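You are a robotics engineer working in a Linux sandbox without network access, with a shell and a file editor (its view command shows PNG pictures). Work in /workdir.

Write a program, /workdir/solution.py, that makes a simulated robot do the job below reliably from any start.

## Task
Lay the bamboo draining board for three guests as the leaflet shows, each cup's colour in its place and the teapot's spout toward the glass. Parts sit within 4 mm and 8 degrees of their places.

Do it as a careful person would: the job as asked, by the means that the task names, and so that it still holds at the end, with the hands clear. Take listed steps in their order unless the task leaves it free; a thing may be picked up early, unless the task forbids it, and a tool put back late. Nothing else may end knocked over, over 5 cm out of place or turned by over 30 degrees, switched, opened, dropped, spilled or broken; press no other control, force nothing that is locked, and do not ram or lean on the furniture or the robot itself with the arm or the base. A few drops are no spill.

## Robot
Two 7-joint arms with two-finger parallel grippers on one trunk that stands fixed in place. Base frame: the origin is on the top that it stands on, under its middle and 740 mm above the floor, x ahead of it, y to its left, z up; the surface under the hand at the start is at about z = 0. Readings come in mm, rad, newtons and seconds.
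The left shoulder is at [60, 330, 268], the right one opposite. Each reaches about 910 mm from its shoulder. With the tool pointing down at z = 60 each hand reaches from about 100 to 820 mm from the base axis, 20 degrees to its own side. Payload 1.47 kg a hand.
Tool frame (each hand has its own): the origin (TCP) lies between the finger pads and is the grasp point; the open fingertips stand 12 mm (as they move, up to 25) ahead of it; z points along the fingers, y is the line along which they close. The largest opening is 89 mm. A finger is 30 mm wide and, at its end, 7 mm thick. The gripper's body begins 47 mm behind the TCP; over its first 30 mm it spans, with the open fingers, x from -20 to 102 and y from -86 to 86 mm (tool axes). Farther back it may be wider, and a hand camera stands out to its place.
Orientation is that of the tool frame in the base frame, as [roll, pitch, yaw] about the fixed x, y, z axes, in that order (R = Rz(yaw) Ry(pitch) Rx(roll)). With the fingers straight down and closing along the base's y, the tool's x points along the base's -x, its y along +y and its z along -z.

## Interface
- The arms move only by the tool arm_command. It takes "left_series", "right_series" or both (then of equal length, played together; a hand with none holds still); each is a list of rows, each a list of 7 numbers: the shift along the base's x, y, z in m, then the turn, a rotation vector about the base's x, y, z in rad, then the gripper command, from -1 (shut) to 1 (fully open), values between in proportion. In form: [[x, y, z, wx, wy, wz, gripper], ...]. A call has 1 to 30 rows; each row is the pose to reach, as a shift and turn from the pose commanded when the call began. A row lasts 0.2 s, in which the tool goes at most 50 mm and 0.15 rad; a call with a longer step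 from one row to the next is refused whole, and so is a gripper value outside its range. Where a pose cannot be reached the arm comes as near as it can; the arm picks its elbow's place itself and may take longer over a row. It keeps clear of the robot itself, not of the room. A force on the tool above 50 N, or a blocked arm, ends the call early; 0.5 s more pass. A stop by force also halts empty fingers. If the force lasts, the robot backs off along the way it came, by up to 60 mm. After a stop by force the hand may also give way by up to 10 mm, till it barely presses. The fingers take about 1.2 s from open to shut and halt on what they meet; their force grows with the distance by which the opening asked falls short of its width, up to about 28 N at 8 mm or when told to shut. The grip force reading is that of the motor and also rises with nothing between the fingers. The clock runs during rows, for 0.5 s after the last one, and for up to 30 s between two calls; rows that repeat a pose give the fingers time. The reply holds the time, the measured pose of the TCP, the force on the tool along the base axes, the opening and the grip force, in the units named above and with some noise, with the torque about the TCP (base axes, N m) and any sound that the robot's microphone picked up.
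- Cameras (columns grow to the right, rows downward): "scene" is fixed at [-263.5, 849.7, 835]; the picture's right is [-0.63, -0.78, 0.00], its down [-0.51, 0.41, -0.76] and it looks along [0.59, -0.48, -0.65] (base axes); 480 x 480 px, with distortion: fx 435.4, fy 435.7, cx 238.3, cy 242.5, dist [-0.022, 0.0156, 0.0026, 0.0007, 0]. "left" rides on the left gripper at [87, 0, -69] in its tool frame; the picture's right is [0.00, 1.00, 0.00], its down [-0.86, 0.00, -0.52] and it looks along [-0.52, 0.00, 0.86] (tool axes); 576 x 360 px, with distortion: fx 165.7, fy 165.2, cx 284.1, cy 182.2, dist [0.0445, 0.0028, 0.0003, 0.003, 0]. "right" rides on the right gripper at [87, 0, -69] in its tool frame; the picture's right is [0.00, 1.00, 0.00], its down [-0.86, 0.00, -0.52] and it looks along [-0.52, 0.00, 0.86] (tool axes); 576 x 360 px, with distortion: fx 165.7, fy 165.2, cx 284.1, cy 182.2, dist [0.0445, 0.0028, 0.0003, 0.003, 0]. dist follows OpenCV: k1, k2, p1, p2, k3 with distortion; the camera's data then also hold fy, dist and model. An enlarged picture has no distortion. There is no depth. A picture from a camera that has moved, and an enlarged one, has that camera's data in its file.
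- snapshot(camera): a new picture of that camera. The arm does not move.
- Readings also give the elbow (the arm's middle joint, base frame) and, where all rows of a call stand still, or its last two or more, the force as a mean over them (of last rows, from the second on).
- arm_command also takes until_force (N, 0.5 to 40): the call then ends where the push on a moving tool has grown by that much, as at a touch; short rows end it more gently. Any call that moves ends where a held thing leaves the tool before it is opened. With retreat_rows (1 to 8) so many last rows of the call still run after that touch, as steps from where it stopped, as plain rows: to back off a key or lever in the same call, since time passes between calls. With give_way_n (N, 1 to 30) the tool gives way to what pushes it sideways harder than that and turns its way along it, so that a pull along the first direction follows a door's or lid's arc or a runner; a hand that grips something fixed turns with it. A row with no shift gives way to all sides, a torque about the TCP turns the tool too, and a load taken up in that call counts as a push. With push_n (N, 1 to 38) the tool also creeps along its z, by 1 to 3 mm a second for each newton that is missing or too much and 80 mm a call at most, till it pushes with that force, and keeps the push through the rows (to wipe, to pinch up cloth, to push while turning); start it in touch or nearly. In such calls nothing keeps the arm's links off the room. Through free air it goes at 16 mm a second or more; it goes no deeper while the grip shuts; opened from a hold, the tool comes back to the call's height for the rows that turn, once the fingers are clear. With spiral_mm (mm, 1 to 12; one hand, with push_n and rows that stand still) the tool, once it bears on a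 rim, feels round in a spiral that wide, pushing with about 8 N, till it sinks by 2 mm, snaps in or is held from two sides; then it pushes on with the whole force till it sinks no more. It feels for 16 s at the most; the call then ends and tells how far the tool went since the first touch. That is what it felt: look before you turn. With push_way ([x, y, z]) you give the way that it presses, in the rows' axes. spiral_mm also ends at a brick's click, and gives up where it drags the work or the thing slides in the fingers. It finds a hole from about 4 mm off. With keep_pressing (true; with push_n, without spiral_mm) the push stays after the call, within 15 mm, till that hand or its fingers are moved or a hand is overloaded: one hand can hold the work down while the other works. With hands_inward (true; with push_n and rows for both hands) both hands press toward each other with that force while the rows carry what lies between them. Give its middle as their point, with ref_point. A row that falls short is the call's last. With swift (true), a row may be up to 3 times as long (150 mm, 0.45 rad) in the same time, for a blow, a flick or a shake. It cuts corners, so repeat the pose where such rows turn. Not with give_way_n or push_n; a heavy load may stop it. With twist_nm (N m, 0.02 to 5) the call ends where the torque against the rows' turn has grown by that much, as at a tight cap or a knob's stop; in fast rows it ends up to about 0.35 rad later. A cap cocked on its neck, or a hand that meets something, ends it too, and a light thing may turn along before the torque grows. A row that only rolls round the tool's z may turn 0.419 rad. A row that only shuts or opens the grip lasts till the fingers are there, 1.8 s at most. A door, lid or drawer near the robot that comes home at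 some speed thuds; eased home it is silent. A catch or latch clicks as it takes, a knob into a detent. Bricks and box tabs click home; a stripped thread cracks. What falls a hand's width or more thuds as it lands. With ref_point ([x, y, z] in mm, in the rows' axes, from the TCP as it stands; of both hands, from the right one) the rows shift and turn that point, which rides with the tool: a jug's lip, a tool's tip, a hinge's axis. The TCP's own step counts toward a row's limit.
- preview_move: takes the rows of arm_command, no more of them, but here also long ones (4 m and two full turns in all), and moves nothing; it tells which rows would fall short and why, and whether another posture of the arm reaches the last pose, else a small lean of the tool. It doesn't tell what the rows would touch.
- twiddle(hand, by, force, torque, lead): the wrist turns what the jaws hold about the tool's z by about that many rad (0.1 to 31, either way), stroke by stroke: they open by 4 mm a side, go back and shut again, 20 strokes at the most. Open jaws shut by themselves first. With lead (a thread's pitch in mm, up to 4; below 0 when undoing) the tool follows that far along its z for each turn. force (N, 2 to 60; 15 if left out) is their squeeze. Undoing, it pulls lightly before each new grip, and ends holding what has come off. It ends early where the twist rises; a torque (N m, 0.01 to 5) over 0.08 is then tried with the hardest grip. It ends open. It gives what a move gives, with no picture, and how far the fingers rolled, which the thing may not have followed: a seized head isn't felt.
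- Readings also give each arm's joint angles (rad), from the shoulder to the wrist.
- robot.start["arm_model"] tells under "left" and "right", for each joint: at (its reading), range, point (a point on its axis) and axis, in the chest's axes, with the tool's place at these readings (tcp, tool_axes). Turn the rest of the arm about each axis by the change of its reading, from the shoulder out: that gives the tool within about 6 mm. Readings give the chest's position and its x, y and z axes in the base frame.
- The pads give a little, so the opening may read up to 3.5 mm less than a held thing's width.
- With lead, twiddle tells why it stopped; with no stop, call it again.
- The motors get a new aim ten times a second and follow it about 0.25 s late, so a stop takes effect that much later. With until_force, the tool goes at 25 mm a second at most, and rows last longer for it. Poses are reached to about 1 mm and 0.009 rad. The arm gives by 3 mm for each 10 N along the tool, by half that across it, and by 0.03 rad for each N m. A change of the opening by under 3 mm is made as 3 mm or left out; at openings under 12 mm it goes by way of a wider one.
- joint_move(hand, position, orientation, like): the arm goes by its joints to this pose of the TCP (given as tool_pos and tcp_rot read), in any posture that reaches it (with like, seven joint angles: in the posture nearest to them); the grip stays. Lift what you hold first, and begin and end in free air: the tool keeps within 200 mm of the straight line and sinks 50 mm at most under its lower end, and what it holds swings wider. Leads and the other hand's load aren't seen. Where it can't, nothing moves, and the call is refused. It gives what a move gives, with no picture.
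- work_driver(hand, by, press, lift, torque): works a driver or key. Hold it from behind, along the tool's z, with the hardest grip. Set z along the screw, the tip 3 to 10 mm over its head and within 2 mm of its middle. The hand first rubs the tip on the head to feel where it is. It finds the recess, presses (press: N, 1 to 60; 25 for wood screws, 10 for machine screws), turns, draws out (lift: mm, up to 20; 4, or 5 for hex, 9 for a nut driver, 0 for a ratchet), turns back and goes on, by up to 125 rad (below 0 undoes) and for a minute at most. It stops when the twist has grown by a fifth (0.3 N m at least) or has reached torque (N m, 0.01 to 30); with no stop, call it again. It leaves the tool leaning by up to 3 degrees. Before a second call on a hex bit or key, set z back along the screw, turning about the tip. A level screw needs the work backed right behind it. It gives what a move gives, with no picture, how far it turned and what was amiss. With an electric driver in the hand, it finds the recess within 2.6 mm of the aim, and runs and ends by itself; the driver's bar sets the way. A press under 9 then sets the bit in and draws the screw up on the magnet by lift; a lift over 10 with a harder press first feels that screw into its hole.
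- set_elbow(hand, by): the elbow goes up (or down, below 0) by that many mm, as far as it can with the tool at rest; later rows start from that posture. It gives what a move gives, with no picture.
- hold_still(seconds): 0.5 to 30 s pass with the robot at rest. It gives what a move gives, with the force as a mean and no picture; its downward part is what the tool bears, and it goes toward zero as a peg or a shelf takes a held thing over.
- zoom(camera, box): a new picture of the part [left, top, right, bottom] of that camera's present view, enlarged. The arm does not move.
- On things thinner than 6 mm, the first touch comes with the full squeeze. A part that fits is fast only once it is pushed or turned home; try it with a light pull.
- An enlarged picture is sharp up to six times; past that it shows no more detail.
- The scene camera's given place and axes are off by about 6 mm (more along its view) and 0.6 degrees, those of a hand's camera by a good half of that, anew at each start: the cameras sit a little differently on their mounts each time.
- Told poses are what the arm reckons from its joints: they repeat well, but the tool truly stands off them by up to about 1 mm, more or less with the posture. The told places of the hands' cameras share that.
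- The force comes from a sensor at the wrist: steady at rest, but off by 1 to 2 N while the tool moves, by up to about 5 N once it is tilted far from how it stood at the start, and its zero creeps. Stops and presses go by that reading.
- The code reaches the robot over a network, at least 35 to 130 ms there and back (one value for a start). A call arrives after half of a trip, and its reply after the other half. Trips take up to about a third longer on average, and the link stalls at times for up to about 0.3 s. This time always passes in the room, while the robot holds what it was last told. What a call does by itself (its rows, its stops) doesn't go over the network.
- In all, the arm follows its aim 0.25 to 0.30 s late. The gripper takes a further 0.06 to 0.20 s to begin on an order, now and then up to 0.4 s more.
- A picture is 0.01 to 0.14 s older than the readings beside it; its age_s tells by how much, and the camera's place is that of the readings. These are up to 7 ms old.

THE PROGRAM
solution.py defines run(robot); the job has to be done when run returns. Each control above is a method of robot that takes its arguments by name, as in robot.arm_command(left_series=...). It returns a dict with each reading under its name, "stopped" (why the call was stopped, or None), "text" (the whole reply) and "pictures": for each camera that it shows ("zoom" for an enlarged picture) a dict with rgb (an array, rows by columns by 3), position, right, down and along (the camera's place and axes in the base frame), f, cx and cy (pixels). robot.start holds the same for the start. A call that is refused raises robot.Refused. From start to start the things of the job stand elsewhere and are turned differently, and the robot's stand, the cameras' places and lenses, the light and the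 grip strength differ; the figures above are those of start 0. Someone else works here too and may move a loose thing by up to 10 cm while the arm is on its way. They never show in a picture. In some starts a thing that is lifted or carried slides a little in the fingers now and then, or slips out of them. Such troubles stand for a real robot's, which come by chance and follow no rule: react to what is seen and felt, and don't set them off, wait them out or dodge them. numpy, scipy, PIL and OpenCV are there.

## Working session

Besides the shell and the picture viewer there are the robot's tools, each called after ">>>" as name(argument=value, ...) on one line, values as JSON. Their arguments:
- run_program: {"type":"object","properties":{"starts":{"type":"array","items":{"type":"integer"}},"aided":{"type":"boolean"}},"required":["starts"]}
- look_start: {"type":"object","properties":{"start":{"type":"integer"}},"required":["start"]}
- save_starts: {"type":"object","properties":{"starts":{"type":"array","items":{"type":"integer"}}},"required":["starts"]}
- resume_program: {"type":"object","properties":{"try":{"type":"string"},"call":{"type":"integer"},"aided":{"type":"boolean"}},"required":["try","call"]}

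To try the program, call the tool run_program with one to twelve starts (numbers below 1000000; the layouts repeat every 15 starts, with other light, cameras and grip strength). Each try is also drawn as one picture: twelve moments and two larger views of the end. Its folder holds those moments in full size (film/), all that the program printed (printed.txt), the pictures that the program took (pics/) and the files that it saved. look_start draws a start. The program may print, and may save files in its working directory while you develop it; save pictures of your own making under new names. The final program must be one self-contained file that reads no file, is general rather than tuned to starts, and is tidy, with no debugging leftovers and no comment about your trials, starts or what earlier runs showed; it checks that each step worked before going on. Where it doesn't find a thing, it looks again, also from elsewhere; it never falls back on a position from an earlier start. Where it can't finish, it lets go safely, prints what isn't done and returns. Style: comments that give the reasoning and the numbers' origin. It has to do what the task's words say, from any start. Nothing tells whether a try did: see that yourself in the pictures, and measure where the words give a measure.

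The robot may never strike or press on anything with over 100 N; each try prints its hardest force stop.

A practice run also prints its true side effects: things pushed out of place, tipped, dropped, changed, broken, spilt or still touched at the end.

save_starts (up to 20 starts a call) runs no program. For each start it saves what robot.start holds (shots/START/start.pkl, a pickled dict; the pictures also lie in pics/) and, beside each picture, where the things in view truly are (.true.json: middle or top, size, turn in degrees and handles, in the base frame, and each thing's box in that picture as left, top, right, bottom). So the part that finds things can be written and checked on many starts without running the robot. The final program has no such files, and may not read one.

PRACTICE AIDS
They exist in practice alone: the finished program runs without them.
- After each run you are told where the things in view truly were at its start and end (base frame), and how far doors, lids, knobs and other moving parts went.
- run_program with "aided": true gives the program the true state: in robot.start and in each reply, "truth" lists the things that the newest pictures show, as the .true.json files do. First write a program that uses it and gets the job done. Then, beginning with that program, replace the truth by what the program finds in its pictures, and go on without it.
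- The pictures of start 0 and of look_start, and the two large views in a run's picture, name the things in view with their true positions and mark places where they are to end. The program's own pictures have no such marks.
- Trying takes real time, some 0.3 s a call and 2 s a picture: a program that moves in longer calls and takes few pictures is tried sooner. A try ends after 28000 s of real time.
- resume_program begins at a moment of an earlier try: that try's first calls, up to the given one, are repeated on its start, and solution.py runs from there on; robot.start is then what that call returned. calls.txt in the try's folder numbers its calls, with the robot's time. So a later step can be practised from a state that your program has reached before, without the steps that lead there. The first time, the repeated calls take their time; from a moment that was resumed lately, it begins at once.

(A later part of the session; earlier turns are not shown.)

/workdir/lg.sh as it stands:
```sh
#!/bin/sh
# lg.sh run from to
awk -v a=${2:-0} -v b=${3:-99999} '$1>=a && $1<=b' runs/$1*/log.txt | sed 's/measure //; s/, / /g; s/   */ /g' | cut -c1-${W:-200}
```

>>> run_program(starts=[98,99,104,115], aided=true)

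```text
start 98: the program ran to its end; ended at 2123 s after 2285 calls; force stops 0; side effects: none; picture: runs/019_start98/film.png
truly, at the start (base frame, mm): bamboo draining board middle [320.0, 60.0, 18.0], turned -90.0 degrees; oblong coaster middle [146.0, 506.0, 9.0], turned -79.0 degrees; green aroma cup middle [239.0, -278.0, 25.0], turned 160.0 degrees; green tasting cup middle [489.0, -30.0, 16.0], turned -81.0 degrees; oblong coaster middle [288.0, 331.0, 9.0], turned -73.0 degrees; white aroma cup middle [235.0, -183.0, 25.0], turned -69.0 degrees; white tasting cup middle [226.0, -346.0, 16.0], turned 86.0 degrees; oblong coaster middle [381.0, 324.0, 9.0], turned -97.0 degrees; blue aroma cup middle [90.0, 65.0, 25.0], turned -74.0 degrees; blue tasting cup middle [430.0, -239.0, 16.0], turned -124.0 degrees; stone pot rest middle [116.0, 168.0, 9.0], turned -147.0 degrees; small clay teapot middle [507.0, 514.0, 25.0], turned -119.0 degrees; small clay lid middle [478.0, 331.0, 15.0], turned 121.0 degrees; glass sharing cup middle [529.0, -399.0, 33.0], turned -26.0 degrees; steel leaf sieve middle [371.0, -345.0, 13.0], turned -150.0 degrees; black leaf jar middle [475.0, -121.0, 37.0], turned -102.0 degrees
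truly, at the end (base frame, mm): bamboo draining board middle [320.0, 60.0, 18.0], turned -90.0 degrees; oblong coaster middle [146.0, 506.0, 9.0], turned -79.0 degrees; green aroma cup middle [481.0, 403.0, 16.0], turned -77.0 degrees; green tasting cup middle [489.0, -30.0, 16.0], turned -81.0 degrees; oblong coaster middle [288.0, 331.0, 9.0], turned -73.0 degrees; white aroma cup middle [235.0, -183.0, 25.0], turned -69.0 degrees; white tasting cup middle [226.0, -346.0, 16.0], turned 86.0 degrees; oblong coaster middle [381.0, 324.0, 9.0], turned -97.0 degrees; blue aroma cup middle [90.0, 65.0, 25.0], turned -74.0 degrees; blue tasting cup middle [430.0, -239.0, 16.0], turned -124.0 degrees; stone pot rest middle [116.0, 168.0, 9.0], turned -147.0 degrees; small clay teapot middle [507.0, 514.0, 25.0], turned -119.0 degrees; small clay lid middle [478.0, 331.0, 15.0], turned 121.0 degrees; glass sharing cup middle [529.0, -399.0, 33.0], turned -26.0 degrees; steel leaf sieve middle [371.0, -345.0, 13.0], turned -150.0 degrees; black leaf jar middle [334.0, 437.0, 24.0], turned -72.0 degrees
the leaf jar is not where it was
the leaf jar is not where it was
the leaf jar is not where it was
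the leaf jar is not where it was
the leaf jar is not where it was
the leaf jar is not where it was
the leaf jar is not where it was
the leaf jar is not where it was
the leaf jar is not where it was
the leaf jar is not where it was
the leaf jar is not where it was
the leaf jar is not where it was
the leaf jar is not where it was
the leaf jar is not where it was
the leaf jar is not where it was
giving up on the leaf jar
Not done: leaf jar, pot rest, glass, teapot, sieve, lid, green cups' coaster, white cups' coaster, blue cups' coaster, green aroma cup, white aroma cup, blue aroma cup, green tasting cup, white tasting cup, blue tasting cup

start 99: the program ran to its end; ended at 1161 s after 1041 calls; force stops 0; side effects: none; picture: runs/019_start99/film.png
truly, at the start (base frame, mm): bamboo draining board middle [320.0, 160.0, 18.0], turned -90.0 degrees; oblong coaster middle [154.0, 467.0, 9.0], turned -94.0 degrees; green aroma cup middle [105.0, -13.0, 25.0], turned 22.0 degrees; green tasting cup middle [162.0, -116.0, 16.0], turned -67.0 degrees; oblong coaster middle [262.0, 580.0, 9.0], turned -89.0 degrees; white aroma cup middle [268.0, -59.0, 25.0], turned -18.0 degrees; white tasting cup middle [378.0, -132.0, 16.0], turned 13.0 degrees; oblong coaster middle [354.0, 463.0, 9.0], turned -100.0 degrees; blue aroma cup middle [231.0, -251.0, 25.0], turned -144.0 degrees; blue tasting cup middle [367.0, -374.0, 16.0], turned 110.0 degrees; stone pot rest middle [253.0, 398.0, 9.0], turned -180.0 degrees; small clay teapot middle [506.0, 581.0, 25.0], turned -87.0 degrees; small clay lid middle [524.0, 409.0, 15.0], turned 95.0 degrees; glass sharing cup middle [530.0, -144.0, 33.0], turned -176.0 degrees; steel leaf sieve middle [283.0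, -155.0, 13.0], turned 87.0 degrees; black leaf jar middle [491.0, 116.0, 37.0], turned 99.0 degrees
truly, at the end (base frame, mm): bamboo draining board middle [320.0, 160.0, 18.0], turned -90.0 degrees; oblong coaster middle [254.0, 48.0, 38.0], turned -90.0 degrees; green aroma cup middle [255.0, 298.0, 66.0], turned 16.0 degrees; green tasting cup middle [256.0, 248.0, 57.0], turned -22.0 degrees; oblong coaster middle [256.0, 274.0, 38.0], turned 90.0 degrees; white aroma cup middle [256.0, 188.0, 66.0], turned 26.0 degrees; white tasting cup middle [256.0, 135.0, 57.0], turned 43.0 degrees; oblong coaster middle [255.0, 161.0, 38.0], turned 90.0 degrees; blue aroma cup middle [255.0, 75.0, 66.0], turned 157.0 degrees; blue tasting cup middle [255.0, 21.0, 57.0], turned -171.0 degrees; stone pot rest middle [368.0, 161.0, 38.0], turned 105.0 degrees; small clay teapot middle [370.0, 163.0, 67.0], turned -90.0 degrees; small clay lid middle [370.0, 163.0, 100.0], turned 50.0 degrees; glass sharing cup middle [368.0, 42.0, 62.0], turned -147.0 degrees; steel leaf sieve middle [368.0, 44.0, 92.0], turned 102.0 degrees; black leaf jar middle [368.0, 277.0, 66.0], turned -172.0 degrees
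the blue cups' coaster has slipped
things have moved round the green aroma cup
The board is laid.

start 104: the program ran to its end; ended at 1010 s after 933 calls; force stops 0; side effects: none; picture: runs/019_start104/film.png
truly, at the start (base frame, mm): bamboo draining board middle [320.0, 160.0, 18.0], turned -90.0 degrees; oblong coaster middle [103.0, 132.0, 9.0], turned -121.0 degrees; green aroma cup middle [401.0, -217.0, 25.0], turned -175.0 degrees; green tasting cup middle [576.0, -292.0, 16.0], turned 120.0 degrees; oblong coaster middle [179.0, 453.0, 9.0], turned -61.0 degrees; white aroma cup middle [489.0, 72.0, 25.0], turned -9.0 degrees; white tasting cup middle [520.0, -112.0, 16.0], turned 90.0 degrees; oblong coaster middle [412.0, 599.0, 9.0], turned 75.0 degrees; blue aroma cup middle [361.0, -88.0, 25.0], turned -83.0 degrees; blue tasting cup middle [487.0, -322.0, 16.0], turned -78.0 degrees; stone pot rest middle [403.0, 412.0, 9.0], turned 48.0 degrees; small clay teapot middle [276.0, 639.0, 25.0], turned -95.0 degrees; small clay lid middle [517.0, 453.0, 15.0], turned 3.0 degrees; glass sharing cup middle [176.0, -285.0, 33.0], turned 103.0 degrees; black leaf jar middle [439.0, -101.0, 37.0], turned -108.0 degrees; leaflet middle [644.0, 160.0, 133.0], turned -90.0 degrees
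truly, at the end (base frame, mm): bamboo draining board middle [320.0, 160.0, 18.0], turned -90.0 degrees; oblong coaster middle [253.0, 274.0, 38.0], turned -90.0 degrees; green aroma cup middle [253.0, 301.0, 66.0], turned -168.0 degrees; green tasting cup middle [253.0, 248.0, 57.0], turned -134.0 degrees; oblong coaster middle [255.0, 48.0, 38.0], turned 90.0 degrees; white aroma cup middle [255.0, 187.0, 66.0], turned 21.0 degrees; white tasting cup middle [255.0, 135.0, 57.0], turned 150.0 degrees; oblong coaster middle [255.0, 161.0, 38.0], turned -90.0 degrees; blue aroma cup middle [255.0, 75.0, 66.0], turned -68.0 degrees; blue tasting cup middle [255.0, 22.0, 57.0], turned -2.0 degrees; stone pot rest middle [369.0, 159.0, 38.0], turned 3.0 degrees; small clay teapot middle [371.0, 161.0, 67.0], turned -90.0 degrees; small clay lid middle [372.0, 159.0, 100.0], turned -42.0 degrees; glass sharing cup middle [368.0, 42.0, 62.0], turned 135.0 degrees; steel leaf sieve middle [369.0, 42.0, 92.0], turned 84.0 degrees; black leaf jar middle [369.0, 277.0, 66.0], turned -140.0 degrees
the blue cups' coaster is not where it was
The board is laid.

start 115: the program ran to its end; ended at 1582 s after 1520 calls; force stops 0; side effects: none; picture: runs/019_start115/film.png
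truly, at the start (base frame, mm): bamboo draining board middle [320.0, 10.0, 18.0], turned -90.0 degrees; oblong coaster middle [167.0, 297.0, 9.0], turned 104.0 degrees; green aroma cup middle [105.0, -80.0, 25.0], turned -114.0 degrees; green tasting cup middle [168.0, -247.0, 16.0], turned -80.0 degrees; oblong coaster middle [345.0, 250.0, 9.0], turned 178.0 degrees; white aroma cup middle [377.0, -230.0, 25.0], turned 111.0 degrees; white tasting cup middle [434.0, -298.0, 16.0], turned -171.0 degrees; oblong coaster middle [500.0, 299.0, 9.0], turned 31.0 degrees; blue aroma cup middle [486.0, -217.0, 25.0], turned 154.0 degrees; blue tasting cup middle [251.0, -306.0, 16.0], turned -128.0 degrees; stone pot rest middle [339.0, 334.0, 9.0], turned -92.0 degrees; small clay teapot middle [519.0, 430.0, 25.0], turned -78.0 degrees; small clay lid middle [355.0, 445.0, 15.0], turned 59.0 degrees; glass sharing cup middle [224.0, -397.0, 33.0], turned -18.0 degrees; steel leaf sieve middle [373.0, -453.0, 13.0], turned 8.0 degrees; black leaf jar middle [355.0, -347.0, 37.0], turned 72.0 degrees
truly, at the end (base frame, mm): bamboo draining board middle [320.0, 10.0, 18.0], turned -90.0 degrees; oblong coaster middle [255.0, -103.0, 38.0], turned 90.0 degrees; green aroma cup middle [254.0, 150.0, 66.0], turned -74.0 degrees; green tasting cup middle [254.0, 98.0, 57.0], turned -34.0 degrees; oblong coaster middle [255.0, 11.0, 38.0], turned 90.0 degrees; white aroma cup middle [255.0, 39.0, 66.0], turned 111.0 degrees; white tasting cup middle [255.0, -14.0, 57.0], turned -94.0 degrees; oblong coaster middle [254.0, 124.0, 38.0], turned -90.0 degrees; blue aroma cup middle [255.0, -76.0, 66.0], turned 116.0 degrees; blue tasting cup middle [254.0, -129.0, 57.0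], turned -128.0 degrees; stone pot rest middle [368.0, 11.0, 38.0], turned 178.0 degrees; small clay teapot middle [368.0, 13.0, 67.0], turned -90.0 degrees; small clay lid middle [368.0, 14.0, 100.0], turned -6.0 degrees; glass sharing cup middle [368.0, -108.0, 62.0], turned 27.0 degrees; steel leaf sieve middle [370.0, -109.0, 92.0], turned -4.0 degrees; black leaf jar middle [368.0, 128.0, 66.0], turned 50.0 degrees
no hand has room to move the sieve aside
no hand has room to move the sieve aside
no hand has room to move the sieve aside
no hand has room to move the sieve aside
the sieve has slipped
the sieve is in its place after all
the green cups' coaster has slipped
the left hand has no room to set the blue cups' coaster down
The board is laid.
```

```bash
cd /workdir && for s in 98 99 104 115; do echo == $s; grep -E "plan|TROUBLE|STOPPED|REFUSED|PREVIEW|spiral|KNOCKED|SOUND" runs/019_start$s/log.txt | cut -c1-220 | head -${N:-70}; done
```

```text
== 98
 188.6 KNOCKED leaf jar True err [-0.8, -0.1, 0.6] ttilt 90 [([334.0, 437.0, 24.0], 90)]
 259.2 KNOCKED green aroma cup True err [-0.7, 0.2, 0.9] ttilt 89 [([481.0, 403.0, 16.0], 89)]
 259.2 leaf jar plan 2.52 left [293.98, 0.37, 35.37, -0.05, 0.0] [380.0, 580.37]
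 313.8 TROUBLE (move) the leaf jar is not where it was
 313.8 TROUBLE the leaf jar is not where it was
 313.8 leaf jar plan 2.52 left [293.48, 0.37, 35.67, -0.06, 0.0] [380.0, 580.37]
 378.6 TROUBLE (move) the leaf jar is not where it was
 378.6 TROUBLE the leaf jar is not where it was
 378.6 leaf jar plan 2.52 left [294.08, 0.37, 35.77, -0.06, 0.0] [380.0, 580.37]
 441.3 TROUBLE (move) the leaf jar is not where it was
 441.3 TROUBLE the leaf jar is not where it was
 441.3 leaf jar plan 2.52 left [293.91, 0.38, 35.54, -0.07, 0.0] [380.0, 580.37]
 504.2 TROUBLE (move) the leaf jar is not where it was
 504.2 TROUBLE the leaf jar is not where it was
 809.8 leaf jar plan 2.52 left [293.22, 0.36, 35.16, -0.09, 0.0] [380.0, 580.37]
 872.4 TROUBLE (move) the leaf jar is not where it was
 872.4 TROUBLE the leaf jar is not where it was
 872.4 leaf jar plan 2.52 left [293.72, 0.37, 35.96, -0.07, 0.0] [380.0, 580.37]
 919.0 TROUBLE (move) the leaf jar is not where it was
 919.0 TROUBLE the leaf jar is not where it was
 919.0 leaf jar plan 2.52 left [293.92, 0.38, 35.77, -0.07, 0.0] [380.0, 580.37]
 979.2 TROUBLE (move) the leaf jar is not where it was
 979.2 TROUBLE the leaf jar is not where it was
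 979.2 leaf jar plan 2.52 left [293.64, 0.37, 35.4, -0.06, 0.0] [380.0, 580.37]
1030.0 TROUBLE (move) the leaf jar is not where it was
1030.0 TROUBLE the leaf jar is not where it was
1327.4 leaf jar plan 2.52 left [294.13, 0.37, 35.62, -0.1, 0.0] [380.0, 580.37]
1393.8 TROUBLE (move) the leaf jar is not where it was
1393.8 TROUBLE the leaf jar is not where it was
1393.8 leaf jar plan 2.52 left [293.61, 0.38, 35.72, -0.07, 0.0] [380.0, 580.37]
1450.4 TROUBLE (move) the leaf jar is not where it was
1450.4 TROUBLE the leaf jar is not where it was
1450.4 leaf jar plan 2.52 left [293.95, 0.37, 35.69, -0.05, 0.0] [380.0, 580.37]
1502.5 TROUBLE (move) the leaf jar is not where it was
1502.5 TROUBLE the leaf jar is not where it was
1502.5 leaf jar plan 2.52 left [293.83, 0.37, 35.83, -0.07, 0.0] [380.0, 580.37]
1567.8 TROUBLE (move) the leaf jar is not where it was
1567.8 TROUBLE the leaf jar is not where it was
1937.8 leaf jar plan 2.52 left [303.5, 0.37, 34.3, -0.06, 0.0] [380.0, 580.37]
1982.9 TROUBLE (move) the leaf jar is not where it was
1982.9 TROUBLE the leaf jar is not where it was
1982.9 leaf jar plan 2.52 left [294.33, 0.37, 35.84, -0.06, 0.0] [380.0, 580.37]
2031.2 TROUBLE (move) the leaf jar is not where it was
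2031.2 TROUBLE the leaf jar is not where it was
2031.2 leaf jar plan 2.52 left [294.16, 0.37, 35.68, -0.06, 0.0] [380.0, 580.37]
2087.8 TROUBLE (move) the leaf jar is not where it was
2087.8 TROUBLE the leaf jar is not where it was
== 99
 185.4 KNOCKED leaf jar True err [0.5, -0.4, -0.6] ttilt 91 [([394.0, -232.0, 24.0], 91)]
 262.1 KNOCKED green aroma cup True err [0.2, -0.0, -0.2] ttilt 89 [([429.0, -97.0, 16.0], 89)]
 262.1 leaf jar plan 2.5 right [348.17, 0.29, 34.14, -0.05, 0.0] [500.0, -339.71]
 317.4 leaf jar plan 0.0 right [431.56, -0.02, 33.13, 0.03, -0.79] None
 334.7 REFUSED joint_move it found no way there; nothing moved {'position': [506.27, -340.81, 99.01], 'orientation': [3.14, -0.25, 0.09]}
 355.8 leaf jar plan 0.21 right [470.73, -0.02, 47.54, 0.02, 0.0] None
 399.6 pot rest plan 1.23 left [205.47, 0.34, 31.67, 0.44, 0.17] None
 442.4 glass plan 0.0 right [505.95, 0.38, 39.44, -0.11, 0.0] None
 485.1 teapot plan 0.26 left [511.74, 0.51, 36.44, -2.03, 0.0] None
 580.0 sieve plan 0.0 left [534.76, -1.14, 39.73, 0.09, 0.0] None
 630.9 lid plan 0.0 left [471.35, 0.17, 43.39, 0.09, 0.0] None
 668.4 green cups' coaster plan 2.18 left [335.93, 0.93, 32.75, 0.65, 0.17] None
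 703.7 white cups' coaster plan 0.08 left [322.92, 0.43, 30.54, 0.96, 0.0] None
 734.0 blue cups' coaster plan 2.6 left [167.55, 0.98, 34.32, 0.53, 0.35] None
 750.0 STOPPED arm_command stopped in row 3 (left hand): the held thing left the tool; the commanded pose is now the measured one
 750.0 TROUBLE (move) the blue cups' coaster has slipped
 790.8 TROUBLE the blue cups' coaster has slipped
 790.8 blue cups' coaster plan 2.6 left [168.22, 0.98, 34.32, 0.52, 0.35] None
 833.2 green aroma cup plan 2.5 right [436.91, 0.57, 28.47, -0.0, 0.0] [530.0, -249.71]
 874.4 green aroma cup plan 0.0 right [455.26, 0.18, 32.06, -0.17, -0.79] None
 906.6 green aroma cup plan 0.47 right [476.94, 0.17, 50.82, 0.09, 0.0] None
 913.0 TROUBLE (move) things have moved round the green aroma cup
 913.0 TROUBLE things have moved round the green aroma cup
 913.0 green aroma cup plan 0.47 right [492.42, 0.18, 50.82, 0.09, 0.0] None
 941.4 white aroma cup plan 0.0 left [441.85, -1.08, 50.82, -0.23, 0.0] None
 988.5 blue aroma cup plan 1.1 left [606.5, -1.28, 53.0, 1.28, 0.17] None
1022.1 green tasting cup plan 0.34 right [237.62, 1.12, 41.02, -0.08, 0.0] None
1062.8 white tasting cup plan 0.0 right [375.09, 0.56, 41.02, -0.03, 0.0] None
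1094.9 blue tasting cup plan 0.0 right [310.94, -0.14, 41.02, -0.12, 0.0] None
== 104
 181.4 KNOCKED leaf jar True err [1.1, -0.2, 0.2] ttilt 90 [([449.0, -232.0, 24.0], 90)]
 216.0 TROUBLE knock the green aroma cup is not where it was
 271.3 KNOCKED green aroma cup True err [0.9, -0.8, 0.2] ttilt 89 [([376.0, -338.0, 16.0], 89)]
 271.3 leaf jar plan 0.07 left [681.34, -0.98, 31.51, 1.2, -0.79] None
 322.9 leaf jar plan 0.0 left [474.09, -1.14, 47.54, 0.09, 0.0] None
 358.0 pot rest plan 0.0 left [353.57, 0.24, 29.44, 0.03, 0.0] None
 390.8 glass plan 3.12 right [127.86, 0.36, 44.06, -0.09, 0.52] None
 431.4 teapot plan 0.23 left [376.64, 0.96, 36.44, 0.52, 0.0] None
 518.3 sieve plan 0.09 left [364.23, -1.4, 39.73, 0.88, 0.0] None
 550.2 lid plan 0.0 left [475.03, 0.26, 43.39, -0.0, 0.0] None
 590.4 green cups' coaster plan 0.48 right [449.18, 1.49, 30.54, -0.46, 0.0] None
 636.2 white cups' coaster plan 0.06 left [443.88, 0.65, 30.54, 0.65, 0.0] None
 680.3 blue cups' coaster plan 3.43 left [173.69, 0.81, 35.02, -1.88, -0.52] None
 691.5 TROUBLE (move) the blue cups' coaster is not where it was
 691.5 TROUBLE the blue cups' coaster is not where it was
 691.5 blue cups' coaster plan 3.88 left [132.71, 1.17, 35.02, 0.83, 0.52] None
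 737.7 green aroma cup plan 0.06 left [729.91, -1.1, 31.63, -1.13, -0.79] None
 775.0 green aroma cup plan 0.83 right [305.13, 0.85, 50.82, -0.07, 0.0] None
 815.1 white aroma cup plan 0.0 right [588.73, 0.75, 50.82, 0.03, 0.0] None
 843.9 blue aroma cup plan 0.0 right [386.82, 0.68, 50.82, 0.11, 0.0] None
 874.0 green tasting cup plan 0.09 right [519.21, 0.07, 41.02, -0.07, 0.0] None
 904.3 white tasting cup plan 0.0 right [509.96, 0.44, 41.02, -0.18, 0.0] None
 932.9 blue tasting cup plan 0.0 right [428.69, 0.02, 41.02, -0.02, 0.0] None
== 115
 168.2 KNOCKED leaf jar True err [1.0, 0.3, 0.3] ttilt 90 [([388.0, -421.0, 24.0], 90)]
 242.7 KNOCKED green aroma cup True err [-1.2, 0.9, 0.4] ttilt 89 [([394.0, 374.0, 16.0], 89)]
 242.7 TROUBLE no hand has room to move the sieve aside
 242.7 TROUBLE no hand has room to move the sieve aside
 242.7 TROUBLE no hand has room to move the sieve aside
 242.7 TROUBLE no hand has room to move the sieve aside
 419.6 sieve plan 0.23 right [335.03, -0.43, 39.73, 1.48, 0.0] [440.0, -550.71]
 461.9 leaf jar plan 2.5 right [340.88, -0.27, 35.42, -0.18, 0.0] [530.0, -370.71]
 499.5 leaf jar plan 0.0 right [462.87, -0.09, 33.13, 0.09, -0.79] None
 515.5 REFUSED joint_move it found no way there; nothing moved {'position': [524.79, -371.24, 109.5], 'orientation': [3.14, -0.25, 0.09]}
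 536.3 leaf jar plan 0.0 right [471.55, -0.09, 47.54, 0.09, 0.0] None
 568.5 pot rest plan 0.03 left [277.7, 0.02, 29.44, 0.76, 0.0] None
 611.7 glass plan 2.1 right [176.55, -0.37, 43.28, 0.11, 0.35] None
 652.3 teapot plan 0.16 left [469.4, 0.22, 36.44, -1.6, 0.0] None
 745.9 sieve plan 0.0 right [439.95, -0.53, 39.73, 0.0, 0.0] None
 779.7 STOPPED joint_move stopped (right hand): the held thing left the tool; the commanded pose is now the measured one
 779.7 TROUBLE (move) the sieve has slipped
 823.9 TROUBLE the sieve has slipped
 823.9 sieve plan 0.0 left [537.09, -0.96, 119.54, -0.09, 0.0] None
 859.0 TROUBLE (move) the sieve is in its place after all
 859.0 TROUBLE the sieve is in its place after all
 859.0 lid plan 0.0 left [315.8, 0.38, 43.39, -0.12, 0.0] None
 895.1 green cups' coaster plan 0.05 left [439.7, -0.07, 30.54, 0.62, 0.0] None
 915.0 STOPPED arm_command stopped in row 1 (left hand): the held thing left the tool; the commanded pose is now the measured one
 915.0 TROUBLE (move) the green cups' coaster has slipped
 972.5 TROUBLE the green cups' coaster has slipped
 972.5 green cups' coaster plan 0.05 left [440.42, -0.07, 30.54, 0.59, 0.0] None
1012.5 white cups' coaster plan 0.19 left [293.96, -0.27, 30.54, 0.24, 0.0] None
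1042.8 blue cups' coaster plan 6.82 left [133.35, -0.54, 35.02, 2.36, -0.52] [470.0, 289.29]
1067.4 REFUSED joint_move it found no way there; nothing moved {'position': [433.8, 290.03, 99.99], 'orientation': [3.14, -0.53, -0.0]}
1074.2 TROUBLE (move) the left hand has no room to set the blue cups' coaster down
1094.2 TROUBLE the left hand has no room to set the blue cups' coaster down
1094.2 blue cups' coaster plan 0.54 left [470.37, 0.04, 30.54, 1.01, 0.0] None
1131.6 green aroma cup plan 0.0 right [439.52, 0.27, 50.82, -0.0, 0.0] None
1169.3 white aroma cup plan 0.0 left [641.45, -1.06, 50.82, 0.01, 0.0] None
1212.2 blue aroma cup plan 2.56 left [335.95, 0.13, 29.58, 0.05, 0.0] [440.0, 439.29]
1240.9 blue aroma cup plan 0.03 left [380.49, 0.24, 32.06, 0.8, -0.79] None
1271.0 blue aroma cup plan 0.0 left [405.5, 0.35, 50.82, -0.09, 0.0] None
1301.5 green tasting cup plan 2.82 right [137.9, 0.67, 44.77, -0.14, 0.35] None
1341.4 white tasting cup plan 0.0 right [373.72, 0.09, 41.02, -0.09, 0.0] None
1372.4 blue tasting cup plan 0.64 left [661.68, -1.28, 41.02, -0.03, 0.0] None
1422.0 blue aroma cup plan 0.01 right [517.5, 1.19, 91.88, 0.39, 0.0] [380.0, -250.71]
1472.5 green aroma cup plan 0.03 right [320.57, 0.92, 91.88, 0.65, 0.0] None
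1500.5 blue aroma cup plan 0.01 left [663.06, -1.07, 50.82, 0.02, 0.0] None
```

```bash
cd /workdir && W=230 ./lg.sh 019_start98 255 380; echo; W=230 ./lg.sh 019_start115 130 245
```

```text
 256.1 travel left [[474.77 0.15 300.0 -1.56 0.0] [474.77 0.15 300.0 -2.6 0.0]]
 259.2 candidates [(np.float64(0.74) True [481.0 403.0 0.0])]
 259.2 find 23 [('green aroma cup' [481.0 403.0 0.0])]
 259.2 KNOCKED green aroma cup True err [-0.7 0.2 0.9] ttilt 89 [([481.0 403.0 16.0] 89)]
 259.2 leaf jar plan 2.52 left [293.98 0.37 35.37 -0.05 0.0] [380.0 580.37]
 278.9 travel left [[474.77 0.15 300.0 -2.6 0.0] [293.98 0.37 132.92 -0.05 0.0]]
 284.0 24 green cups' coaster moved [0.47 0.57 0.0] tilt 0.0 yaw -0.12 sup 0.81 seen 0.68 err [0.2 0.8 -0.5] ttilt 0
 284.0 25 white cups' coaster moved [-0.16 0.38 0.0] tilt 0.0 yaw -0.05 sup 0.82 seen 1.0 err [-0.6 0.3 -0.5] ttilt 0
 284.0 26 leaf jar moved [-2.3 -0.77 -1.12] tilt 2.36 yaw -0.8 sup 0.49 seen 1.0 err [-1.4 -1.1 -0.5] ttilt 90
 288.4 27 leaf jar moved [0.72 -0.22 0.42] tilt 1.69 yaw -0.24 sup 0.4 seen 1.0 err [-1.2 -1.1 -0.1] ttilt 90
 288.4 candidates []
 288.4 find 28 [('leaf jar' None)]
 288.4 travel left [[291.55 0.37 156.81 -0.07 0.0] [330.0 0.37 300.0 -2.6 0.0]]
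 298.0 travel left [[330.0 0.37 300.0 -2.6 0.0] [330.0 0.37 300.0 -1.56 0.0]]
 301.2 travel left [[330.0 0.37 300.0 -1.56 0.0] [330.0 0.37 300.0 -0.52 0.0]]
 304.4 travel left [[330.0 0.37 300.0 -0.52 0.0] [330.0 0.37 300.0 0.52 0.0]]
 307.5 travel left [[330.0 0.37 300.0 0.52 0.0] [330.0 0.37 300.0 1.56 0.0]]
 310.7 travel left [[330.0 0.37 300.0 1.56 0.0] [330.0 0.37 300.0 2.6 0.0]]
 313.8 candidates [(np.float64(0.68) True [334.0 435.0 -1.0])]
 313.8 find 29 [('leaf jar' [334.0 435.0 -1.0])]
 313.8 TROUBLE (move) the leaf jar is not where it was
 313.8 TROUBLE the leaf jar is not where it was
 313.8 leaf jar plan 2.52 left [293.48 0.37 35.67 -0.06 0.0] [380.0 580.37]
 313.8 travel left [[330.0 0.37 300.0 2.6 0.0] [293.48 0.37 133.23 -0.06 0.0]]
 340.8 30 green cups' coaster moved [0.35 0.74 0.0] tilt 0.0 yaw 0.15 sup 0.8 seen 0.71 err [0.1 0.9 -0.5] ttilt 0
 340.8 31 white cups' coaster moved [-0.19 0.62 0.0] tilt 0.0 yaw -0.07 sup 0.82 seen 1.0 err [-0.6 0.6 -0.5] ttilt 0
 340.8 32 leaf jar moved [-1.87 -0.79 -1.02] tilt 5.05 yaw -0.42 sup 0.48 seen 1.0 err [-1.5 -0.8 -0.2] ttilt 90
 345.4 33 leaf jar moved [0.23 0.13 -0.09] tilt 4.47 yaw -0.17 sup 0.4 seen 1.0 err [-1.4 -0.9 -0.3] ttilt 90
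 349.6 34 leaf jar moved [-0.05 -0.06 0.19] tilt 3.78 yaw -0.04 sup 0.33 seen 0.94 err [-1.6 -1.2 -0.1] ttilt 90
 349.6 candidates []
 349.6 find 35 [('leaf jar' None)]
 349.6 travel left [[291.71 0.37 154.57 -0.07 0.0] [330.0 0.37 300.0 -2.6 0.0]]
 362.8 travel left [[330.0 0.37 300.0 -2.6 0.0] [330.0 0.37 300.0 -1.56 0.0]]
 365.9 travel left [[330.0 0.37 300.0 -1.56 0.0] [330.0 0.37 300.0 -0.52 0.0]]
 369.1 travel left [[330.0 0.37 300.0 -0.52 0.0] [330.0 0.37 300.0 0.52 0.0]]
 372.3 travel left [[330.0 0.37 300.0 0.52 0.0] [330.0 0.37 300.0 1.56 0.0]]
 375.4 travel left [[330.0 0.37 300.0 1.56 0.0] [330.0 0.37 300.0 2.6 0.0]]
 378.6 candidates [(np.float64(0.67) True [334.0 437.0 -1.0])]
 378.6 find 36 [('leaf jar' [334.0 437.0 -1.0])]
 378.6 TROUBLE (move) the leaf jar is not where it was
 378.6 TROUBLE the leaf jar is not where it was
 378.6 leaf jar plan 2.52 left [294.08 0.37 35.77 -0.06 0.0] [380.0 580.37]
 378.6 travel left [[330.0 0.37 300.0 2.6 0.0] [294.08 0.37 133.33 -0.06 0.0]]

 132.1 7 leaf jar moved [0.22 -0.03 -0.08] tilt 0.0 yaw 0.0 sup 0.74 seen 1.0 err [1.2 -0.5 0.1] ttilt 0
 133.3 gripped 50.4 offset [0.41 -0.55 47.71]
 133.3 8 leaf jar moved [-0.04 -1.35 -0.35] tilt 0.13 yaw 0.0 sup 0.71 seen 0.96 err [1.6 0.1 -0.1] ttilt 0
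 133.3 hold 50.4 [0.37 0.8 48.07]
 135.5 9 leaf jar moved [0.28 -0.15 -0.09] tilt 0.29 yaw 0.0 sup 0.74 seen 0.96 err [1.4 -0.1 -0.1] ttilt 0
 135.5 hold 50.4 [0.65 0.95 48.15]
 135.5 travel right [[296.5 -0.06 143.21 0.06 0.0] [415.88 -0.17 143.21 -0.09 0.01]]
 139.6 10 leaf jar moved [-1.56 0.76 -0.17] tilt 1.29 yaw 0.01 sup 0.68 seen 0.96 err [0.2 -0.7 0.4] ttilt 1
 139.6 hold 50.4 [-1.06 0.61 48.34]
 139.6 11 sieve moved [0.53 -0.28 0.0] tilt 0.0 yaw 0.0 sup 0.88 seen 0.31 err [0.5 -0.7 0.0] ttilt 0
 139.6 12 white tasting cup moved [0.48 -0.13 0.0] tilt 0.0 yaw 0.0 sup 0.97 seen 0.49 err [0.5 -0.2 -0.5] ttilt 0
 146.6 travel right [[382.87 -0.16 186.27 -0.1 -0.74] [413.66 -0.17 300.0 -2.6 0.0]]
 152.4 travel right [[413.66 -0.17 300.0 -2.6 0.0] [413.66 -0.17 300.0 -1.56 0.0]]
 155.5 travel right [[413.66 -0.17 300.0 -1.56 0.0] [413.66 -0.17 300.0 -0.52 0.0]]
 158.7 travel right [[413.66 -0.17 300.0 -0.52 0.0] [413.66 -0.17 300.0 0.52 0.0]]
 161.9 travel right [[413.66 -0.17 300.0 0.52 0.0] [413.66 -0.17 300.0 1.56 0.0]]
 165.0 travel right [[413.66 -0.17 300.0 1.56 0.0] [413.66 -0.17 300.0 2.6 0.0]]
 168.2 candidates [(np.float64(0.72) True [388.0 -420.0 -2.0])]
 168.2 find 13 [('leaf jar' [388.0 -420.0 -2.0])]
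 168.2 KNOCKED leaf jar True err [1.0 0.3 0.3] ttilt 90 [([388.0 -421.0 24.0] 90)]
 168.2 travel right [[413.66 -0.17 300.0 2.6 0.0] [330.0 -0.9 450.0 0.0 0.0]]
 190.5 travel left [[330.0 0.73 450.0 0.0 0.0] [412.15 -1.46 134.82 -0.11 0.0]]
 197.2 14 green aroma cup moved [-1.24 1.54 0.0] tilt 0.0 yaw 0.0 sup 0.97 seen 1.0 err [-1.1 1.9 0.0] ttilt 0
 200.4 15 green aroma cup moved [-0.13 0.16 -0.32] tilt 0.0 yaw 0.0 sup 0.78 seen 1.0 err [-1.2 2.0 -0.3] ttilt 0
 203.3 16 green aroma cup moved [0.05 -0.24 0.22] tilt 0.0 yaw 0.0 sup 0.83 seen 1.0 err [-1.2 1.8 -0.1] ttilt 0
 204.6 gripped 32.3 offset [-0.14 -0.39 50.7]
 204.6 17 green aroma cup moved [-1.32 -0.6 0.21] tilt 0.21 yaw -0.0 sup 0.74 seen 0.68 err [-1.3 2.1 -0.2] ttilt 0
 204.6 hold 32.3 [0.46 0.93 50.5]
 206.3 18 green aroma cup moved [0.08 -0.48 0.21] tilt 0.34 yaw -0.03 sup 0.75 seen 0.68 err [-1.6 2.3 0.4] ttilt 0
 206.3 hold 32.3 [0.95 0.86 50.3]
 206.3 travel left [[410.31 -1.46 130.49 -0.11 0.0] [382.07 0.13 130.49 0.13 -0.0]]
 212.7 19 green aroma cup moved [0.19 -0.12 0.07] tilt 0.23 yaw -0.0 sup 0.83 seen 0.68 err [-1.7 0.4 -0.0] ttilt 0
 212.7 hold 32.3 [1.1 1.03 50.23]
 212.7 20 pot rest moved [0.0 0.0 0.0] tilt 0.0 yaw 0.0 sup 0.0 seen 0.0 err [-1.4 1.0 0.0] ttilt 0
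 212.7 21 teapot moved [-0.22 -0.44 -0.0] tilt 0.0 yaw -0.05 sup 0.68 seen 1.0 err [-1.1 -0.9 0.0] ttilt 0
 212.7 22 lid moved [0.02 -0.17 -0.0] tilt 0.0 yaw 0.0 sup 0.82 seen 0.79 err [-1.9 -0.1 -0.5] ttilt 0
 212.7 23 white cups' coaster moved [0.18 0.33 0.0] tilt 0.0 yaw -0.19 sup 0.85 seen 1.0 err [-1.3 0.8 -0.5] ttilt 0
 220.9 travel left [[348.22 0.12 195.08 0.14 -0.75] [383.41 0.13 300.0 2.6 0.0]]
 226.9 travel left [[383.41 0.13 300.0 2.6 0.0] [383.41 0.13 300.0 1.56 0.0]]
 230.0 travel left [[383.41 0.13 300.0 1.56 0.0] [383.41 0.13 300.0 0.52 0.0]]
 233.2 travel left [[383.41 0.13 300.0 0.52 0.0] [383.41 0.13 300.0 -0.52 0.0]]
 236.4 travel left [[383.41 0.13 300.0 -0.52 0.0] [383.41 0.13 300.0 -1.56 0.0]]
 239.6 travel left [[383.41 0.13 300.0 -1.56 0.0] [383.41 0.13 300.0 -2.6 0.0]]
 242.7 candidates [(np.float64(0.81) True [393.0 374.0 -0.0])]
 242.7 find 24 [('green aroma cup' [393.0 374.0 -0.0])]
 242.7 KNOCKED green aroma cup True err [-1.2 0.9 0.4] ttilt 89 [([394.0 374.0 16.0] 89)]
 242.7 TROUBLE no hand has room to move the sieve aside
 242.7 TROUBLE no hand has room to move the sieve aside
 242.7 TROUBLE no hand has room to move the sieve aside
 242.7 TROUBLE no hand has room to move the sieve aside
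 242.7 travel left [[383.41 0.13 300.0 -2.6 0.0] [330.0 0.73 450.0 0.0 0.0]]
```

```bash
cd /workdir && cat dev/v1.py; python3 dev/v1.py 019_start98:26,27,34; W=260 ./lg.sh 019_start115 0 130 | grep -E "find|cand|mount"; W=230 ./lg.sh 019_start115 245 420 | grep -vE "travel"
```

```text
# v1.py run n,n,.. [cols] : draw dumped measures (red: guess, green: result)
import sys; sys.path.insert(0,'/workdir/dev')
from pk import *
def show(d,v,poses,scale=1):
    im=cv2.resize(gam(v.rgb,.7),None,fx=scale,fy=scale,interpolation=cv2.INTER_CUBIC)
    m=cv2.resize(v.free,None,fx=scale,fy=scale,interpolation=cv2.INTER_NEAREST)
    im[cv2.morphologyEx(m,cv2.MORPH_GRADIENT,np.ones((2,2),np.uint8))>0]=(255,0,255)
    for p,c in poses:
        px,z=v.project(shape_of(d['name']).outline_from(p,v.eye)[::2,:3])
        for q in px[z>5]: cv2.circle(im,tuple(np.round(((q+.5)*scale-.5)*16).astype(int)),14,c,-1,cv2.LINE_AA,4)
    cv2.putText(im,f"{d['n']}",(5,18),0,.6,(255,255,0),1)
    return im
if __name__=='__main__':
    ims=[]
    for a in sys.argv[1:]:
        run,ns=a.split(':'); ns=[int(n) for n in ns.split(',')]
        for d in records(run,lambda d:d['n'] in ns):
            for v in d['views'][:9]:
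                if v.shows(shape_of(d['name']).outline_from(d['result'][0],v.eye)[:,:3]).any() or len(d['views'])==1:
                    ims.append(show(d,v,[(d['guess'],(255,0,0)),(d['result'][0],(0,255,0))]))
    sheet(ims[:9],3,'/tmp/m.png')
 49.0 mount [-0.66 -0.27 10.66] [4.42 2.52 -3.81] [318.68 11.21 -0.0] -90.0 0.95
 90.8 mount [3.02 2.04 -7.58] [-2.2 4.5 0.76] [320.24 10.08 -0.0] -90.03 0.95
 90.8 candidates 
 90.8 find 1 [('leaf jar' [355.0 -347.0 -0.0]) ('pot rest' [338.0 335.0 0.0]) ('glass' [225.0 -397.0 0.0]) ('teapot' [518.0 430.0 0.0]) ('sieve' [373.0 -453.0 0.0]) ('lid' [353.0 445.0 0.0]) ("green cups' coaster" [165.0 297.0 0.0]) ("white cups' coaster" [499
 271.2 25 board moved [-1.61 1.27 -0.15] tilt 0.0 yaw 0.01 sup 0.96 seen 6.35 err [-1.4 1.4 -0.6] ttilt 0
 290.1 candidates 
 290.1 find 26 [('leaf jar' None) ('pot rest' [338.0 336.0 0.0]) ('glass' [223.0 -394.0 0.0]) ('teapot' [518.0 431.0 0.0]) ('sieve' None) ('lid' [353.0 447.0 0.0]) ("green cups' coaster" [343.0 251.0 0.0]) ("white cups' coaster" [
 346.1 candidates [(np.float64(0.97) False [364.0 -471.0 0.0])]
 346.1 find 27 [('leaf jar' None) ('sieve' [364.0 -471.0 0.0])]
 377.3 candidates []
 377.3 find 28 [('leaf jar' None)]
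 419.6 candidates [(np.float64(0.68) True [389.0 -420.0 -1.0])]
 419.6 find 29 [('leaf jar' [389.0 -420.0 -1.0])]
 419.6 sieve plan 0.23 right [335.03 -0.43 39.73 1.48 0.0] [440.0 -550.71]
```

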